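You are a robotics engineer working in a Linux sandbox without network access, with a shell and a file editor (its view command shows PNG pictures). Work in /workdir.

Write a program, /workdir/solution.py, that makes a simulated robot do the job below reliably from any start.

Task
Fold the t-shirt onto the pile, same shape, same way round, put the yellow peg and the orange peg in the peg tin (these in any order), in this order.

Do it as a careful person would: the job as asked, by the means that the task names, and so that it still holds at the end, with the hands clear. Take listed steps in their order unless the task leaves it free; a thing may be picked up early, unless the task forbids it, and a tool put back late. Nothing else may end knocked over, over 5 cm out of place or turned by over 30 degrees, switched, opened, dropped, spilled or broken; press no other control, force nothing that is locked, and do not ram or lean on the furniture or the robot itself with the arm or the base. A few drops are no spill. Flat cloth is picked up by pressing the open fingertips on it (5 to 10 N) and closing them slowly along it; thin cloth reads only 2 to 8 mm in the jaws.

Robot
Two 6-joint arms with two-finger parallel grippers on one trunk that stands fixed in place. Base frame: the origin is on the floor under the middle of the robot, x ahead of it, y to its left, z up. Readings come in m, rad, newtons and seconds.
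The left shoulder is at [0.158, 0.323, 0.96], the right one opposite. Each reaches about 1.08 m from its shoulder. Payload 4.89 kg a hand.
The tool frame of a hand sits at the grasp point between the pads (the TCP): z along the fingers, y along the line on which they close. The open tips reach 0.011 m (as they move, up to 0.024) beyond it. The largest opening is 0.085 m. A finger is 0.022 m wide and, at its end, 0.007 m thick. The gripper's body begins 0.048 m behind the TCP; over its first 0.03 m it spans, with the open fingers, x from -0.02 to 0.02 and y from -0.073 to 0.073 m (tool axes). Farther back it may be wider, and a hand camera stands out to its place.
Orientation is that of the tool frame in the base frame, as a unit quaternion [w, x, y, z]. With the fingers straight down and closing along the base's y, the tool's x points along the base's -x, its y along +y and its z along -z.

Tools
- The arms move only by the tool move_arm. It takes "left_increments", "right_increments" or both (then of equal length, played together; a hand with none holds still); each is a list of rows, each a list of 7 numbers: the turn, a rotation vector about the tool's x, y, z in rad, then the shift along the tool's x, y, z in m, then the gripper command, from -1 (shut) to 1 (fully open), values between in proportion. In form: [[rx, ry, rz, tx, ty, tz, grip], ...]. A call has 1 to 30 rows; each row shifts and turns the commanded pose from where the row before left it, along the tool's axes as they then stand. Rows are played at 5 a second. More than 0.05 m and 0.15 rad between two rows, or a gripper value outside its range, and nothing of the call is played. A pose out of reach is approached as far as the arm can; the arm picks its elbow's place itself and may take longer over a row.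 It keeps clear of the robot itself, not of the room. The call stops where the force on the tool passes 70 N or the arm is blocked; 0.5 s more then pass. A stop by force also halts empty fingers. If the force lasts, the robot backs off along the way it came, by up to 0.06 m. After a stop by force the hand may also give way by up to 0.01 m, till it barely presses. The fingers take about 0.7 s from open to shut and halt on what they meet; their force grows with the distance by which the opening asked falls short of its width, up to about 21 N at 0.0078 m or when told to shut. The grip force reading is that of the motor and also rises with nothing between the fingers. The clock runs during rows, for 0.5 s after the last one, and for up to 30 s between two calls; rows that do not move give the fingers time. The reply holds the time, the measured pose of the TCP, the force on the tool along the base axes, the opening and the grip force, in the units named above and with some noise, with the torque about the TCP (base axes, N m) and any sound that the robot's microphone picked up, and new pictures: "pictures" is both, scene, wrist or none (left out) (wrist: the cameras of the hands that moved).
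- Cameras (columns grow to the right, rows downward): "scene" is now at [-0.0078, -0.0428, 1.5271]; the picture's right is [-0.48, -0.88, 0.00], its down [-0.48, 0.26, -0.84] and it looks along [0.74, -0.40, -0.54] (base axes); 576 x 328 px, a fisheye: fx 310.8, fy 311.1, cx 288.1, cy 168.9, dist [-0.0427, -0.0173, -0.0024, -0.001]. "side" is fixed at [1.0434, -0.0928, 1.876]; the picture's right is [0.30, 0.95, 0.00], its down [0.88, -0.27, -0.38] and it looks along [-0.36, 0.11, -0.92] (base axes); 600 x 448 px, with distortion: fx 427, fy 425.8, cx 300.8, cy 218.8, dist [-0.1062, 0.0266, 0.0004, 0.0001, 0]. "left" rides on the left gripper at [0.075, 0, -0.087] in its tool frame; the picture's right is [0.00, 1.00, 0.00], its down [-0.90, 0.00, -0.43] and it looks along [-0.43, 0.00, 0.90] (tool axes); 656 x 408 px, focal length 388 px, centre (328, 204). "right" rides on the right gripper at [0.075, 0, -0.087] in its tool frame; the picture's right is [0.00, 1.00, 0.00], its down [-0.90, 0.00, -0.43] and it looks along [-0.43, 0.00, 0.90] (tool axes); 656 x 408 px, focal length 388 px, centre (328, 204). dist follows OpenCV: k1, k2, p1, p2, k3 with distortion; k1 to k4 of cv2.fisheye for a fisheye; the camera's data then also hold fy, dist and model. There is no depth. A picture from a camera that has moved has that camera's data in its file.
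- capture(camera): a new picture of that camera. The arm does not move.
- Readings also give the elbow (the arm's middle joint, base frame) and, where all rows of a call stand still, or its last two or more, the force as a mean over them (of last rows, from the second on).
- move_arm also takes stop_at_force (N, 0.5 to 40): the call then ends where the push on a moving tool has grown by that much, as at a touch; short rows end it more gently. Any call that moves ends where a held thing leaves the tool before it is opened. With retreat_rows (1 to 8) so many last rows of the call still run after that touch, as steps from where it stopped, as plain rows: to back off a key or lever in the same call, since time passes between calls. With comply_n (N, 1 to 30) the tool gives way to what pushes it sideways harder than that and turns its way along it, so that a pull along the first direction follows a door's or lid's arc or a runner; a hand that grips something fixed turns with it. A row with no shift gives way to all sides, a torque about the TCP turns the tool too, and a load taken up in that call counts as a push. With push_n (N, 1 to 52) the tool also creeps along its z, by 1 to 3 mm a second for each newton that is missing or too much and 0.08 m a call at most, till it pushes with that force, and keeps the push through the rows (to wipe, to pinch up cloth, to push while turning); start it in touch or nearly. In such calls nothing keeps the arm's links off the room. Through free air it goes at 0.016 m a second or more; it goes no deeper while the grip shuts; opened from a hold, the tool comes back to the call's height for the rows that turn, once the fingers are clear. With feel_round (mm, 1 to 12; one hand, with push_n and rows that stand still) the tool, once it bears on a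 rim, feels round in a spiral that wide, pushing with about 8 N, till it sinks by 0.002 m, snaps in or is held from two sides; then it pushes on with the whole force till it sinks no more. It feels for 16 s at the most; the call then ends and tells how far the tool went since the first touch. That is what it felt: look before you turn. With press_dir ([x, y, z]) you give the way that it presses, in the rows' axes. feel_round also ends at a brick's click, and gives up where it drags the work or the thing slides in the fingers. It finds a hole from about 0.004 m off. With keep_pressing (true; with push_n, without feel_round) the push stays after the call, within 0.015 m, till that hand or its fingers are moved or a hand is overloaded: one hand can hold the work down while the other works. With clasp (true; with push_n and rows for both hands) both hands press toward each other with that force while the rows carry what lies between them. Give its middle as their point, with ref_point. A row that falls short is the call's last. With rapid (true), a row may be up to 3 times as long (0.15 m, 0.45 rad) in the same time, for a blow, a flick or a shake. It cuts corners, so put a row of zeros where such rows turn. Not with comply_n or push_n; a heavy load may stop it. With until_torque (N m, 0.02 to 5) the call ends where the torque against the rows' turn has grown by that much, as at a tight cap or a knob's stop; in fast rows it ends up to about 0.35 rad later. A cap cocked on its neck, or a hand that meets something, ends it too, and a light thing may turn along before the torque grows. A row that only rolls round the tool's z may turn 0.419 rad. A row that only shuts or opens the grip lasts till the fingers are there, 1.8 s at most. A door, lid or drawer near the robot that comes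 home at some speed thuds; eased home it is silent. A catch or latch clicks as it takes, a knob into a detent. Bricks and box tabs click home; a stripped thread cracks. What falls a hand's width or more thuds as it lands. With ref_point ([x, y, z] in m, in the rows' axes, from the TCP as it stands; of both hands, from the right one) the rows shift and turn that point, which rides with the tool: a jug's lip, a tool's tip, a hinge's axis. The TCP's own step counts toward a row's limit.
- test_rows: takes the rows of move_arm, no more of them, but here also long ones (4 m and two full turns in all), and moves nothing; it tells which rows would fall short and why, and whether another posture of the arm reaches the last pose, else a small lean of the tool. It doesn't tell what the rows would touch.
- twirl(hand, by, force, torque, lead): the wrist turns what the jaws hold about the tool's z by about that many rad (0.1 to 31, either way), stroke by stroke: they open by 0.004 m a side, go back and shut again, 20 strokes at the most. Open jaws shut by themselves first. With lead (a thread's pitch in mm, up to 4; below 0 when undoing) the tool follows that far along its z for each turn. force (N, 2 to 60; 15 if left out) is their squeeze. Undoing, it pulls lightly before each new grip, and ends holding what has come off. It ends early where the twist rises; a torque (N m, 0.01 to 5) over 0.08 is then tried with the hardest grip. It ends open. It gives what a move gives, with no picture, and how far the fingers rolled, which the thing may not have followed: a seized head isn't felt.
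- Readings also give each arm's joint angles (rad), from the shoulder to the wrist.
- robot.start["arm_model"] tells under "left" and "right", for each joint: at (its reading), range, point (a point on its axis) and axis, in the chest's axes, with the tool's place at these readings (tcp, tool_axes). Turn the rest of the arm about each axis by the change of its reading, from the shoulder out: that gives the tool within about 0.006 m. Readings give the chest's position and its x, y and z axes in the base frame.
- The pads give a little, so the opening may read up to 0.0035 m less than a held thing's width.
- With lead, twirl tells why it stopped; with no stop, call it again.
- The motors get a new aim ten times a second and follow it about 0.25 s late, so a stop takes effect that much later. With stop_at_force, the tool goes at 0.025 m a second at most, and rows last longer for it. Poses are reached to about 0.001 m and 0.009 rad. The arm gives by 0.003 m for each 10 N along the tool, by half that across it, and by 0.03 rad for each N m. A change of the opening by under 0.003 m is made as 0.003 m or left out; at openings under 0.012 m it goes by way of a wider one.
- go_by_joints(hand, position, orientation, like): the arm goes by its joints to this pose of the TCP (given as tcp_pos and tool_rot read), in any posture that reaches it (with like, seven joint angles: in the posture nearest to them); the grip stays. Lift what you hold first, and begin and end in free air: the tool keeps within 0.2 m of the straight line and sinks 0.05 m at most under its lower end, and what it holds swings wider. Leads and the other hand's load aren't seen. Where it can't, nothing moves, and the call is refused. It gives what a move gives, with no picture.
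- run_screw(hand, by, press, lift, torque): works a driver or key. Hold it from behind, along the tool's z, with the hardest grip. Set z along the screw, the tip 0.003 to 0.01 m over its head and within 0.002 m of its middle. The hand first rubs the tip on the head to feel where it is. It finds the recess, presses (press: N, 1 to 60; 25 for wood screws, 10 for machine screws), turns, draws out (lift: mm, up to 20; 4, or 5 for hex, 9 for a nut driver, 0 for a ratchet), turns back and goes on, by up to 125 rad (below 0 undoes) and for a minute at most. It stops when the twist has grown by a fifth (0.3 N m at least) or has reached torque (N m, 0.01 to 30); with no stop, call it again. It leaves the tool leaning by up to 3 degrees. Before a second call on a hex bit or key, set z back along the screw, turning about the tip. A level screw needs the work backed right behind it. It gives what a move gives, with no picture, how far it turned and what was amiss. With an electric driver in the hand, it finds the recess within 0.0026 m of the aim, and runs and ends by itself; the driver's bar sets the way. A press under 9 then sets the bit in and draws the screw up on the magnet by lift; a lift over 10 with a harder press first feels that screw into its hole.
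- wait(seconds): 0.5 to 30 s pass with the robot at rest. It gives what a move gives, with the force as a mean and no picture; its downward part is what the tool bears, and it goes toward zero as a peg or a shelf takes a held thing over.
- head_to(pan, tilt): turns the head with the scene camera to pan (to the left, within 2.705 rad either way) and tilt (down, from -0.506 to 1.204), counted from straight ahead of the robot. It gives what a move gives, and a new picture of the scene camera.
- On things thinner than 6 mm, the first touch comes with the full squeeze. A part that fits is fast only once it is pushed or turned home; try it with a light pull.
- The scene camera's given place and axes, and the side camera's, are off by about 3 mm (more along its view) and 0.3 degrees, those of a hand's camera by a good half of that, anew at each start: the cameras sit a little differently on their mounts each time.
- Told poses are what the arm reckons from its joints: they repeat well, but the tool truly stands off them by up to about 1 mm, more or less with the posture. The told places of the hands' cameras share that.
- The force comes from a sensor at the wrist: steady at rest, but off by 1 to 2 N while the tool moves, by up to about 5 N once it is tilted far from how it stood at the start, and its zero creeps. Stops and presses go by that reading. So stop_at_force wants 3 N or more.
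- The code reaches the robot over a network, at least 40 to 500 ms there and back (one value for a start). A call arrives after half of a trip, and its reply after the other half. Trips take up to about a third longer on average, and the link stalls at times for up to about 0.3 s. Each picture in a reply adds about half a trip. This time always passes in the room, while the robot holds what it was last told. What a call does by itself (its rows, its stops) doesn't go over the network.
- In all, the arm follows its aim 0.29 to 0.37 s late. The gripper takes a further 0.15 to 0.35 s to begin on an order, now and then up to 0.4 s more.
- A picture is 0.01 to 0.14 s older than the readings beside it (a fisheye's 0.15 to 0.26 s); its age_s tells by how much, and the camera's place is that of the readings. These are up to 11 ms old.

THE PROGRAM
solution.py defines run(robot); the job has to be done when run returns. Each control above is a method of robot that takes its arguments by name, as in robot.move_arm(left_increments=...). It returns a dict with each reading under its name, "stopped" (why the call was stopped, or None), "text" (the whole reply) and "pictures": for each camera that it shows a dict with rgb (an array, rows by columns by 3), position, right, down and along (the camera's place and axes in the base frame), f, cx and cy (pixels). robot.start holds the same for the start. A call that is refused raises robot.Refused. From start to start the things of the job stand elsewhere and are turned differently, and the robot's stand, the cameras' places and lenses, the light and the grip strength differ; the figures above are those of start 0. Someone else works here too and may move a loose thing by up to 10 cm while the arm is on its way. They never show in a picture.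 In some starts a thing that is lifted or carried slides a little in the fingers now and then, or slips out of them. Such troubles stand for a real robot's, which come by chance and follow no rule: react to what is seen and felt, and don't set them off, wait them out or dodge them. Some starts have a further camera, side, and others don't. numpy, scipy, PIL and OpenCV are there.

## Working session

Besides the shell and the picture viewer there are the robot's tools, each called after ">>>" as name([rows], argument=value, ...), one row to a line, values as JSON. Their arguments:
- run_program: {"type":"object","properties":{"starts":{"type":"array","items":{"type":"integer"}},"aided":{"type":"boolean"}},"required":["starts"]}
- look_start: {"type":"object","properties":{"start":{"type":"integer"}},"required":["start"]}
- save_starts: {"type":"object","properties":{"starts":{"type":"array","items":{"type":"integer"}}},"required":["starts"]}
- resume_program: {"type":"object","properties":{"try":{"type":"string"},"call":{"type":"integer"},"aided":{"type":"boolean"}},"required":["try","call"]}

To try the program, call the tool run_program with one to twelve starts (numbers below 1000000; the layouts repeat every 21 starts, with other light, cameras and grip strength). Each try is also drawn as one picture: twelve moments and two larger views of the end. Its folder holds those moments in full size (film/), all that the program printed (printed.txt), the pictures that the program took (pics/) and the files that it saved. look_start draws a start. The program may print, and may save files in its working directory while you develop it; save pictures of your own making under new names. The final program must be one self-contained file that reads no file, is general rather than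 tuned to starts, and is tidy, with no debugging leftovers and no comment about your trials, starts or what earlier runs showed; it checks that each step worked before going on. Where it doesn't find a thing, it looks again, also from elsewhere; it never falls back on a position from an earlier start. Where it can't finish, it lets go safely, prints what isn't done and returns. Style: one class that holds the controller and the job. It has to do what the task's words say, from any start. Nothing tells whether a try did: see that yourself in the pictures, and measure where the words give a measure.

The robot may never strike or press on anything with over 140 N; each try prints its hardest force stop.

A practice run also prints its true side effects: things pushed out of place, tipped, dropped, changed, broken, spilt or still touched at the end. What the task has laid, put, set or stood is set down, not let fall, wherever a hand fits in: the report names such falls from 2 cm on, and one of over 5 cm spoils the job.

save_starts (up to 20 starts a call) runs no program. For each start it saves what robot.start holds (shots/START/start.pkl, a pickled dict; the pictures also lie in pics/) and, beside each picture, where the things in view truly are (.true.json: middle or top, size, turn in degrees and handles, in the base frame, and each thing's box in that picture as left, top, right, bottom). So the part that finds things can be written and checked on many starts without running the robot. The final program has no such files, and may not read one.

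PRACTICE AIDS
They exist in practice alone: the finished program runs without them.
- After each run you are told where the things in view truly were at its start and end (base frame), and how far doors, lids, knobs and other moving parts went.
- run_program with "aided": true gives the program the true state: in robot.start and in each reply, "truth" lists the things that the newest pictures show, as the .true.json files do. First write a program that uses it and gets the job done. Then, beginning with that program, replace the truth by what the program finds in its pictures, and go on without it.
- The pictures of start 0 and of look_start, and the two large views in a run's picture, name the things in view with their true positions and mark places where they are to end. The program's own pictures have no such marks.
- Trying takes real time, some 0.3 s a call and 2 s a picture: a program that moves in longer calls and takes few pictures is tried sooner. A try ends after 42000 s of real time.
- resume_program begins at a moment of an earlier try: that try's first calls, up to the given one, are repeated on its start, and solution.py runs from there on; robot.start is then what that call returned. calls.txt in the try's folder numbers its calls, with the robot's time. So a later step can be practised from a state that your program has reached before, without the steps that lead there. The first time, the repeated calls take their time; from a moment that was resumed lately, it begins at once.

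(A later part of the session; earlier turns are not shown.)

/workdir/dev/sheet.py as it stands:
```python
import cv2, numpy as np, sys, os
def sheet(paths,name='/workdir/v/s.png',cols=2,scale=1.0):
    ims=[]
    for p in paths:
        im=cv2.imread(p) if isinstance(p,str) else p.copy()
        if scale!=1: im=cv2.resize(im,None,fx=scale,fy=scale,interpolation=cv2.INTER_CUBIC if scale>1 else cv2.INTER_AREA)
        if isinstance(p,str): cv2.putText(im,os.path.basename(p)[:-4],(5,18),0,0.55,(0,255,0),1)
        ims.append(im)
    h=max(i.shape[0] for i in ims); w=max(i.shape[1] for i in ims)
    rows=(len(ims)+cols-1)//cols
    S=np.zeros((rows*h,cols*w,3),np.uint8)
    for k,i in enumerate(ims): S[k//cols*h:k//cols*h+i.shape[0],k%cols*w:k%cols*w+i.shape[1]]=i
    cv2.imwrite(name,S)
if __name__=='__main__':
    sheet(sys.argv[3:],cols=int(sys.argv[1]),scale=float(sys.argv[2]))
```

```bash
cd /workdir; sed -n 305,650p src/main.py
```

```text
    def outline(self, picture, name, centre, half, step, whole=True):
        """The places that a thing covers, or None; unless `whole`, a part of it may be hidden."""
        height, area, radius = OUTLINES[name]
        grid, view = self.top_view(picture, centre, half, height, step)
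        blurred = name in PEGS and not whole
        mask = self.coloured(view * (2, 2, 1) if blurred else view, name)
        mask = self.morph(mask & self.on_table(grid, 0.025 if blurred else 0.0), cv2.MORPH_CLOSE, 5)
        hidden = view[..., 2] < -1.25
        hidden[[0, -1], :] = hidden[:, [0, -1]] = True
        patches = self.patches(self.morph(mask, cv2.MORPH_OPEN, 3))
        for patch in sorted(patches, key=lambda patch: -(view[patch, :2] ** 4).sum()):
            points = grid[patch]
            if len(points) * step ** 2 < area * (1 if whole else 0.3) or abs(points - points.mean()).max() > radius:
                continue
            inner, outer = (self.morph(patch, cv2.MORPH_DILATE, 2 * int(gap / step) + 1) for gap in (0.008, 0.018))
            ring = outer & ~inner & self.on_table(grid)
            if self.coloured(view, "wood")[ring].mean() > 0.35 and (hidden[ring].mean() < 0.08 or not whole):
                return points
        return None

    def scene_picture(self, pan):
        return self.call("head_to", pan=float(pan), tilt=0.72)["pictures"]["scene"]

    def look_at(self, hand, at, height, way=None):
        """A picture of this place from a hand's camera."""
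        way = self.heading(hand, at) if way is None else way
        pose = Pose(at + (0.09 - 0.58 * height) * self.unit(way), height, way, 0j, FULL_OPENING)
        while self.spare_reach(hand, pose) < 0.01:
            pose = pose._replace(at=pose.at - 0.01 * self.unit(way))
        self.move(*self.travel(self.with_other_resting(hand, pose)), {"rows": 1})
        self.picture = self.call("capture", camera=hand)["pictures"][hand]
        return self.picture

    def nearer_hand(self, *places):
        return min(HANDS, key=lambda hand: max(abs(at - self.shoulder(hand)) for at in places))

    def find_table(self, picture):
        """Set the table's frame from the straight edge of wood that faces the robot."""
        grid, view = self.top_view(picture, self.to_table((0.6, 0)), 1.2, 0.0, 0.005)
        wood = self.morph(self.coloured(view, "wood", -0.75), cv2.MORPH_CLOSE, 3)
        top = np.any([np.zeros_like(wood)] + [patch for patch in self.patches(self.morph(wood, cv2.MORPH_OPEN, 7))
                                              if patch.sum() > 2500], axis=0)
        if top.sum() < 8000:
            return False
        inner = self.origin + grid[top][::10] * self.inward
        rim = self.origin + grid[top & ~self.morph(top, cv2.MORPH_ERODE, 3)] * self.inward

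        def edge_points(angle):
            depth = (rim / self.unit(angle)).real
            lines = np.percentile((inner / self.unit(angle)).real, 8) - np.arange(0, 0.2, 0.004)
            near = abs(depth - lines[:, None]) < 0.007
            return rim[near[near.sum(axis=1).argmax()]]

        rough = max(np.arange(-60, 60, 0.5) * DEG, key=lambda angle: len(edge_points(angle)))
        edge = edge_points(rough) / self.unit(rough)
        if len(edge) < 80 or not 0.3 < edge.real.mean() < 1.0:
            return False
        self.inward = self.unit(rough - np.arctan(np.polyfit(edge.imag, edge.real, 1)[0]))
        self.origin = (np.median((edge_points(rough) / self.inward).real) + FRONT_FACE) * self.inward
        self.table_ends = (0.0, 0.0)
        self.widen_table(picture)
        self.read_aims()
        return True

    def widen_table(self, picture):
        """Let the table's ends take in all of its top that the picture shows."""
        grid, view = self.top_view(picture, 0j, 1.3, 0.0, 0.005)
        wood = self.coloured(view, "wood", -0.75)
        bands = [wood[(grid.real[:, 0] > depth) & (grid.real[:, 0] < depth + 0.06)].mean(axis=0) > 0.9
                 for depth in (0.01, 0.2, 0.4)]
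        top = np.r_[self.table_ends, grid.imag[0, self.morph(np.any(bands, axis=0)[None], cv2.MORPH_OPEN, 9)[0]]]
        self.table_ends = (top.min(), top.max())

    def rough_place(self, picture, name):
        points = self.outline(picture, name, 0.3 + 1j * np.mean(self.table_ends), 0.9, 0.003, whole=False)
        return None if points is None else points.mean()

    def sightings(self, name):
        """Where a thing may be: where it was last seen, then where the head and the hands see it."""
        yield self.places.get(name)
        self.rest()
        yield self.rough_place(self.scene_picture(np.angle(self.inward)), name)
        for at in 0.24 + 1j * np.linspace(self.table_ends[0] + 0.15, self.table_ends[1] - 0.2, 5):
            self.widen_table(self.look_at(self.nearer_hand(at), at, 0.42))
            yield self.rough_place(self.picture, name)

    def inspect(self, name):
        """Look at a thing from close by and return its outline."""
        height, half, step = (0.31, 0.36, 0.0015) if name in ("shirt", "pile") else (0.2, 0.22, 0.001)
        for at in self.sightings(name):
            for extra in (0.0, 0.1, 0.05):
                if at is None:
                    break
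                picture = self.look_at(self.nearer_hand(at), at, height + extra)
                points = self.outline(picture, name, at, half, step)
                if points is not None:
                    self.places[name] = points.mean()
                    return points
                at = self.rough_place(picture, name)
        raise RuntimeError(f"the {name} is nowhere to be seen")

    def glance(self, picture):
        """Note roughly where everything is, and look for what this picture does not show."""
        for name in OUTLINES:
            at = self.rough_place(picture, name)
            if at is None:
                self.inspect(name)
            else:
                self.places[name] = at

    def survey(self):
        """Find the table and, roughly, everything on it."""
        self.rest()
        if not any(self.find_table(self.scene_picture(pan)) for pan in (0, -0.7, 0.7)):
            raise RuntimeError("the table is nowhere to be seen")
        picture = self.scene_picture(np.angle(self.inward))
        self.find_table(picture)
        self.glance(picture)

    # ------------------------------------------------------------------ pegs and tin

    def peg_place(self, name):
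        points = self.inspect(name)
        middle = points.mean()
        yaw = np.angle(((points - middle) ** 2).sum()) / 2
        along = ((points - middle) / self.unit(yaw)).real
        return Place(middle + (along.max() + along.min()) / 2 * self.unit(yaw), yaw)

    def tin_place(self):
        return self.rectangle(self.inspect("tin"))

    def carry(self, hand, grip, goal, lift, thickness, opening):
        """Grip a thing, carry it to the goal and set it down; tell whether it stayed in the hand."""
        def holding():
            return thickness[0] < self.opening(hand) < thickness[1]

        self.move(*self.travel({hand: grip._replace(height=grip.height + 0.05)}), {hand: grip})
        self.move({hand: grip._replace(width=0.0), "rows": 3}, {"rows": 2})
        grip, goal = self.aim[hand], goal._replace(width=0.0)
        held = holding()
        if held:
            reply = self.move({hand: grip._replace(height=grip.height + lift)},
                              {hand: goal._replace(height=goal.height + lift), "stride": 0.04},
                              {hand: goal._replace(height=goal.height + min(lift, 0.02))})
            held = not reply["stopped"] and holding()
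        if held:
            self.move({hand: goal._replace(height=goal.height - 0.001)}, stop_at_force=4)
        self.move({hand: self.aim[hand]._replace(width=opening), "rows": 2}, {"rows": 2},
                  {hand: self.raised(hand, self.aim[hand]._replace(width=opening), 0.09)})
        return held

    def move_peg(self, name, peg, goal, floor=0.0):
        """Take a peg to a Place; a goal without a yaw keeps the peg's own."""
        hand = self.nearer_hand(peg.at, goal.at)
        grip = self.grip_pose(hand, peg.at, peg.yaw, 0.045, play=35)
        if grip is None:
            raise RuntimeError(f"the {name} is out of reach")
        skew = abs(self.wrap(grip.yaw - peg.yaw, 0, np.pi))
        grip = grip._replace(height=0.004 + 0.011 * np.sin(abs(grip.lean)), width=0.042 + 0.04 * skew)
        yaw = grip.yaw if goal.yaw is None else self.wrap(goal.yaw, self.heading(hand, goal.at), np.pi)
        down = Pose(goal.at, grip.height + floor, yaw, abs(grip.lean) * self.unit(yaw), 0.0)
        if self.carry(hand, grip, self.in_reach(hand, down), 0.065, (0.009, 0.026), 0.027):
            self.places[name] = goal.at
            return True
        self.places[name] = self.aim[hand].at
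        return False

    def slide_tin(self, goal):
        """Hold the tin by its rim and move it, just clear of the table, to a Place."""
        for _ in range(4):
            tin, size = self.tin_place()
            turn = self.wrap(goal.yaw - tin.yaw, 0, np.pi)
            if abs(tin.at - goal.at) < 0.015 and abs(turn) < 10 * DEG:
                return
            hand = self.nearer_hand(tin.at, goal.at)
            options = []
            for wall in range(4):
                way = self.unit(tin.yaw + wall * np.pi / 2)
                rim = way * ((size.imag if wall % 2 else size.real) / 2 - 0.004)
                yaw = self.wrap(np.angle(way) + np.pi / 2, self.heading(hand, tin.at), np.pi)
                for lean in np.arange(0, 36, 5) * DEG:
                    grip = Pose(tin.at + rim, 0.018, yaw, lean * self.unit(yaw), 0.04)
                    down = Pose(goal.at + rim * self.unit(turn), 0.018, yaw + turn,
                                lean * self.unit(yaw + turn), 0.0)
                    spare = min(self.spare_reach(hand, grip), self.spare_reach(hand, down))
                    options.append((lean + abs(rim) + 100 * max(0.01 - spare, 0), grip, down))
            _, grip, down = min(options, key=lambda option: option[0])
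            held = self.carry(hand, grip, down, 0.005, (0.0012, 0.009), 0.04)
            self.places["tin"] = goal.at if held else self.aim[hand].at
        raise RuntimeError("the tin would not go where it should")

    def free_spot(self, start, radius, allowed):
        """The handiest place for a thing of this size among those that the test allows."""
        spots = (np.arange(0, 0.6, 0.01)[:, None] + 1j * np.arange(-1.2, 1.2, 0.01)).ravel()
        spots = spots[self.on_table(spots, radius + 0.015) & allowed(spots)]
        if not len(spots):
            raise RuntimeError("there is no free place on the table")
        stretch = np.min([np.maximum(abs(spots - self.shoulder(hand)), abs(start - self.shoulder(hand)) - 0.1)
                          for hand in HANDS], axis=0)
        return spots[np.argmin(abs(spots - start) + 6 * np.maximum(stretch - UPRIGHT_REACH, 0))]

    def clear_of_work(self, at):
        """How far places are from the strip of table on which the shirt and the pile will move."""
        return np.maximum(at.real - 0.35, at.imag - self.shirt_line - 0.23)

    def make_room(self):
        """Move the pegs and the tin out of the way, as far as they are in it."""
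        self.tin_home, _ = self.tin_place()
        home = parking = self.tin_home.at
        if self.clear_of_work(home) < 0.05:
            parking = self.free_spot(home, 0.07, lambda at: self.clear_of_work(at) > 0.055)
        for name, other in zip(PEGS, PEGS[::-1]):
            def room(at):
                return np.minimum(self.clear_of_work(at) - 0.03, self.distance_to_line(at, home, parking) - 0.125)

            for _ in range(3):
                at = self.places[name]
                if self.clear_of_work(at) > 0.02 and (parking == home or room(at) > -0.015):
                    break
                peg = self.peg_place(name)
                spot = self.free_spot(peg.at, 0.035, lambda at: (room(at) > 0) & (abs(at - self.places[other]) > 0.1))
                self.move_peg(name, peg, Place(spot, 0.0))
        if parking != home:
            deep = parking.real - 0.35 > parking.imag - self.shirt_line - 0.23
            self.slide_tin(Place(parking, np.pi / 2 if deep else 0.0))

    def lies_in_tin(self, name, tin, size):
        """Whether the last picture shows the whole peg within the tin's walls."""
        grid, view = self.top_view(self.picture, tin.at, 0.15, 0.015, 0.001)
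        local = (grid - tin.at) / self.unit(tin.yaw)
        peg = self.morph(self.coloured(view, name, -2.5), cv2.MORPH_OPEN, 3)
        inside = local[peg & (abs(local.real) < size.real / 2) & (abs(local.imag) < size.imag / 2)]
        return len(inside) > 250 and self.rectangle(inside)[1].real > 0.055

    def put_pegs_in_tin(self):
        for name, side in zip(PEGS, (1, -1)):
            for _ in range(6):
                tin, size = self.tin_place()
                if self.lies_in_tin(name, tin, size):
                    break
                peg = self.peg_place(name)
                hand = self.nearer_hand(peg.at, tin.at)
                if abs(peg.at - self.shoulder(hand)) > UPRIGHT_REACH + 0.07:
                    spot = self.free_spot(peg.at, 0.05, lambda at: np.min(
                        [abs(at - self.places[thing]) - (0.22 if thing in ("shirt", "pile") else 0.13)
                         for thing in OUTLINES if thing != name], axis=0) > 0)
                    self.move_peg(name, peg, Place(spot, None))
                    continue
                goal = tin.at + side * (0.018 + 0.014j) * self.unit(self.wrap(tin.yaw, self.tin_home.yaw, np.pi))
                self.move_peg(name, peg, Place(goal, tin.yaw), floor=0.004)
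            else:
                raise RuntimeError(f"the {name} is not in the tin")

    # ------------------------------------------------------------------ the pile

    def measure_pile(self):
        """Find the pile's size, its height and the end at which its collar lies."""
        points = self.inspect("pile")
        (at, yaw), self.pile_size = self.rectangle(points)
        local = (points - at) / self.unit(yaw)
        middle = local.real[abs(local.imag) < 0.02]
        notch_ahead = self.pile_size.real / 2 - middle.max() > self.pile_size.real / 2 + middle.min()
        self.pile = self.pile_home = Place(at, self.wrap(yaw + (0 if notch_ahead else np.pi)))
        self.pile_height = self.touch("right", at - 0.04 * self.unit(self.pile.yaw), 0.04)

    def see_pile(self, loaded):
        """Where the pile is now, with or without the shirt on it."""
        if loaded:
            self.places["shirt"] = self.pile.at
            at, yaw = self.packet_place()
            yaw = self.wrap(yaw - self.packet_offset.yaw, self.pile.yaw, np.pi / 2)
            at -= self.packet_offset.at * self.unit(yaw)
        else:
            self.places["pile"] = self.pile.at
            (at, yaw), _ = self.rectangle(self.inspect("pile"))
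            yaw = self.wrap(yaw, self.pile.yaw, np.pi)
        self.pile = Place(at, yaw)
        self.places["pile"] = at

    def push_contact(self, start, goal):
        """For pushes along arcs between Places: the way to push in the pile's frame, the point
        of its side to push on, and how hard such a push is to keep steady (above 1: too hard)."""
        turn = goal.yaw - start.yaw
        way = (goal.at - start.at) * self.unit(-start.yaw - turn / 2) / np.sinc(turn / 2 / np.pi)
        feet = 0.42 * (CORNERS.real * self.pile_size.real + 1j * CORNERS.imag * self.pile_size.imag)
        friction = self.unit(np.angle(way[..., None] + 1j * turn[..., None] * feet))
        moment = (np.conj(feet) * friction).imag.sum(-1)
        quarter = np.round(np.angle(friction.sum(-1)) / (np.pi / 2))
        normal = self.unit(quarter * np.pi / 2)
        force = friction.sum(-1) / normal + 1e-6
        depth = np.where(quarter % 2, self.pile_size.imag, self.pile_size.real) / 2
        span = (self.pile_size.real + self.pile_size.imag) / 2 - depth
        offset = -(moment + depth * force.imag) / force.real
        difficulty = np.maximum(abs(np.angle(force)) / (24 * DEG), abs(offset) / (span - 0.04))
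        return normal, (1j * np.clip(offset, 0.05 - span, span - 0.05) - depth) * normal, difficulty

    def along_arc(self, start, goal, part):
        turn = goal.yaw - start.yaw
        bend = self.unit((part - 1) * turn / 2) * np.sinc(part * turn / 2 / np.pi) / np.sinc(turn / 2 / np.pi)
        return Place(start.at + (goal.at - start.at) * part * bend, start.yaw + part * turn)

    def push_cost(self, start, goal, loaded, left_limit):
        normal, contact, difficulty = self.push_contact(start, goal)
        cost = 1 + abs(goal.at - start.at) + difficulty ** 2 + 50 * np.maximum(difficulty - 1, 0)
        for part in (0.0, 0.33, 0.67, 1.0):
            at, yaw = self.along_arc(start, goal, part)
            tip, way = at + (contact - 0.03 * normal) * self.unit(yaw), normal * self.unit(yaw)
            stretch = np.min([abs(tip - 0.266 * np.sin(lean * DEG) * way - self.shoulder("right"))
                              for lean in ((15, 30) if loaded else (-25, 0, 30))], axis=0)
            cost = cost + 100 * np.maximum(stretch - UPRIGHT_REACH, 0)
            if part:
                width = (abs(np.sin(yaw)) * self.pile_size.real + abs(np.cos(yaw)) * self.pile_size.imag) / 2
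                cost = cost + 100 * np.maximum(np.max([0.075 - at.real, at.real - 0.3, at.imag + width - left_limit,
                                                       self.table_ends[0] + 0.14 - at.imag], axis=0), 0)
        return cost

    def next_push(self, goal, loaded, left_limit):
        """The end of the first push on the easiest way of up to three pushes to the goal."""
        random = np.random.default_rng(0)
        start = self.pile
        lateral, yaws = (start.at.imag, goal.at.imag), (start.yaw, goal.yaw)
        at = np.r_[start.at, goal.at, random.uniform(0.08, 0.28, 350)
                   + 1j * random.uniform(min(lateral) - 0.15, max(lateral) + 0.08, 350)]
        yaw = np.r_[yaws, random.uniform(min(yaws) - 0.4, max(yaws) + 0.4, 350)]
        cost = self.push_cost(Place(at[:, None], yaw[:, None]), Place(at[None, :], yaw[None, :]), loaded, left_limit)
        np.fill_diagonal(cost, 0)
        to_goal = (cost + cost[:, 1]).min(axis=1)
        best = 1 + np.argmin((cost[0] + to_goal)[1:])
        return Place(at[best], yaw[best])

    def push_pile(self, goal, loaded):
        """Push the lowest garment along an arc with the right hand's open fingers."""
        normal, contact, _ = self.push_contact(Place(*map(np.array, self.pile)), Place(*map(np.array, goal)))
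        parts = np.linspace(0, 1, 2 + int((abs(goal.at - self.pile.at) + 0.1 * abs(goal.yaw - self.pile.yaw)) / 0.03))
        track = [self.along_arc(self.pile, goal, part) for part in parts]
        middle = track[len(track) // 2]
        twist = self.wrap(middle.yaw + np.angle(normal), self.heading("right", middle.at), np.pi) - middle.yaw

        def pusher(place, gap, height=0.009):
            way = normal * self.unit(place.yaw)
            poses = [Pose(place.at + contact * self.unit(place.yaw) - (gap + 0.011) * way, height,
                          place.yaw + twist, lean * DEG * way, 0.07) for lean in (25, 15, 30, 5, -5, -15, -25)]
            return next((pose for pose in poses if self.spare_reach("right", pose) > 0.008),
                        max(poses, key=lambda pose: self.spare_reach("right", pose)))

        self.move(*self.travel({"right": pusher(track[0], 0.025)}, 0.13), {"rows": 1})
```

```bash
cd /workdir; CROP=130,0,560,380 python dev/stage.py 010 print_offset 0,1,2 6 0.7 22 23 25 26 28 35 37 39
```

```text
(no output)
```

View /workdir/v/s.png

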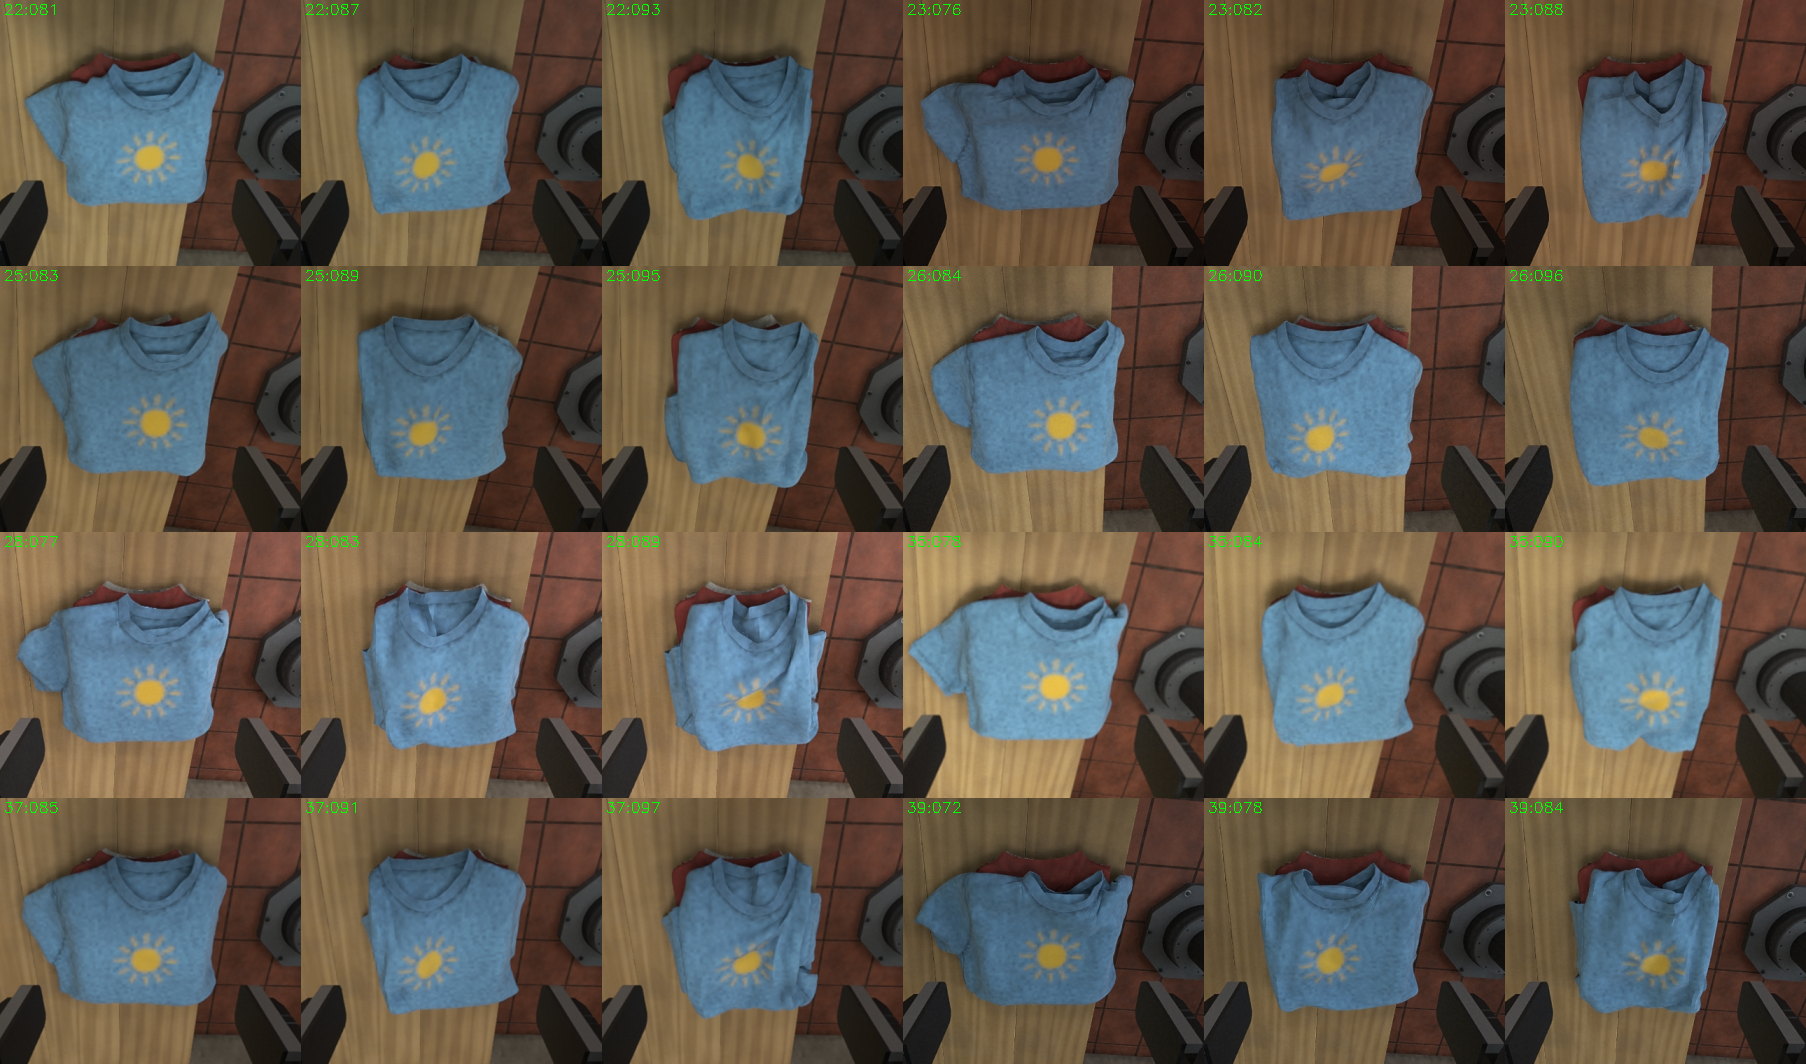

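```bash
cd /workdir; ls runs/010_start26 runs/010_start26/film; grep -n ">>" runs/010_start26/printed.txt | cut -c1-260; python dev/stage.py 010 "tuck_sides" -1 4 0.7 22 23 25 26 28 35 37 39
```

```text
runs/010_start26:
calls.txt
film
film.png
pics
printed.txt
solution.py

runs/010_start26/film:
00_0s.png
01_17s.png
02_42s.png
03_61s.png
04_80s.png
05_98s.png
06_130s.png
07_161s.png
08_186s.png
09_207s.png
10_262s.png
11_312s.png
1:>> var 26 0.088 0.085
5:[3 5.8|23] >> table (0.6966907038908242-0.0054587493387864075j) -0.4489178579740094 [-0.805  0.605]
6:[3 5.8|23] >> survey shirt 0.216-0.151j 
7:[3 5.8|23] >> survey pile 0.210-0.467j 
8:[3 5.8|23] >> survey tin 0.199+0.178j 
9:[3 5.8|23] >> survey yellow peg 0.088+0.452j 
10:[3 5.8|23] >> survey orange peg 0.249+0.322j 
16:[7 13.9|53] >> pile 0.208-0.457j 5.9 size 0.219+0.181j h 0.0397 
19:[9 16.5|69] >> tin 0.204+0.185j 127 size 0.140+0.091j 
22:[11 19.0|78] >> orange peg 0.243+0.325j 81 
28:[16 33.0|133] >> moved orange peg 0.243+0.325j -> 0.260+0.520j True
31:[18 36.0|145] >> tin 0.204+0.185j 126 size 0.140+0.091j 
39:[25 51.5|199] >> tin 0.200+0.414j 180 size 0.141+0.089j 
40:[25 51.5|199] >> spots Place(at=(0.11-0.20000000000001006j), yaw=-1.5707963267948966) 0.11999999999998995
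47:[31 70.3|1058] >> spread 
55:[38 90.6|1556] >> straight 
59:[41 94.4|1591] >> see pile 0.209-0.456j 5.2 
60:[41 94.4|1591] >> push 0.209-0.456j 5 -> 0.253-0.280j -20 diff 0.37 dir 90
65:[45 104.0|1637] >> see pile 0.244-0.276j -16.2 
66:[45 104.0|1637] >> push 0.244-0.276j -16 -> 0.181-0.400j -48 diff 0.30 dir -90
71:[49 113.4|1678] >> see pile 0.172-0.398j -51.7 
72:[49 113.4|1678] >> push 0.172-0.398j -52 -> 0.110-0.200j -90 diff 0.66 dir 180
77:[53 124.5|1725] >> see pile 0.087-0.199j -77.8 
78:[53 124.5|1725] >> push 0.087-0.199j -78 -> 0.177-0.191j -84 diff 0.20 dir 90
83:[57 132.3|1754] >> see pile 0.169-0.190j -82.9 
84:[57 132.3|1754] >> push 0.169-0.190j -83 -> 0.110-0.200j -90 diff 0.24 dir -90
89:[61 140.6|1794] >> see pile 0.107-0.195j -93.5 
92:[63 144.2|1807] >> waist [0.1  +0.231j 0.119-0.022j] -0.088+0.002j 
97:[67 164.7|2624] >> halved 
101:[70 168.6|2653] >> print -0.027
105:[73 186.1|3584] >> tucked [1.    0.061 0.112] 
109:[76 189.8|3600] >> print 0.034
113:[79 206.8|4386] >> tucked [-1.     0.054  0.088] 
117:[82 209.9|4409] >> print -0.015
120:[84 212.7|4422] >> final pile 0.1066-0.1946j -1.6323 0.6967-0.0055j 1.0000-0.0078j
123:[86 215.0|4431] >> packet 0.107-0.178j 88  | pile 
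124:[86 215.0|4431] >> push 0.107-0.195j -94 -> 0.209-0.456j 5 diff 0.85 dir 0
129:[90 225.9|4591] >> packet 0.163-0.389j 12  | pile 
130:[90 225.9|4591] >> see pile 0.180-0.386j 10.2 
131:[90 225.9|4591] >> push 0.180-0.386j 10 -> 0.209-0.456j 5 diff 0.62 dir -90
136:[94 234.4|4642] >> packet 0.205-0.470j 14  | pile 
137:[94 234.4|4642] >> see pile 0.221-0.466j 12.5 
138:[94 234.4|4643] >> push 0.221-0.466j 12 -> 0.209-0.412j -0 diff 0.27 dir 90
143:[98 242.9|4704] >> packet 0.184-0.415j 9  | pile 
144:[98 242.9|4704] >> see pile 0.201-0.413j 6.7 
145:[98 242.9|4705] >> push 0.201-0.413j 7 -> 0.209-0.456j 5 diff 0.17 dir -90
150:[102 251.3|4738] >> packet 0.198-0.463j 11  | pile 
151:[102 251.3|4738] >> see pile 0.215-0.461j 8.6 
154:[104 254.1|4744] >> tin 0.201+0.414j 180 size 0.141+0.089j 
162:[111 267.8|4791] >> tin 0.208+0.188j 127 size 0.140+0.091j 
165:[113 269.9|4798] >> tin 0.208+0.188j 127 size 0.140+0.091j 
166:[113 269.9|4798] >> in tin yellow peg False 
169:[115 272.6|4812] >> yellow peg 0.082+0.455j -80 
176:[120 286.8|4879] >> moved yellow peg 0.082+0.455j -> 0.186+0.194j True
179:[122 288.7|4888] >> tin 0.208+0.188j 127 size 0.140+0.091j 
180:[122 288.7|4888] >> in tin yellow peg True 
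183:[124 290.9|4897] >> tin 0.208+0.188j 127 size 0.140+0.091j 
184:[124 290.9|4897] >> in tin orange peg False 
187:[126 293.5|4907] >> orange peg 0.256+0.523j 2 
193:[131 306.6|4946] >> moved orange peg 0.256+0.523j -> 0.230+0.182j True
196:[133 308.6|4954] >> tin 0.208+0.188j 127 size 0.140+0.091j 
197:[133 308.6|4954] >> in tin orange peg True 
```

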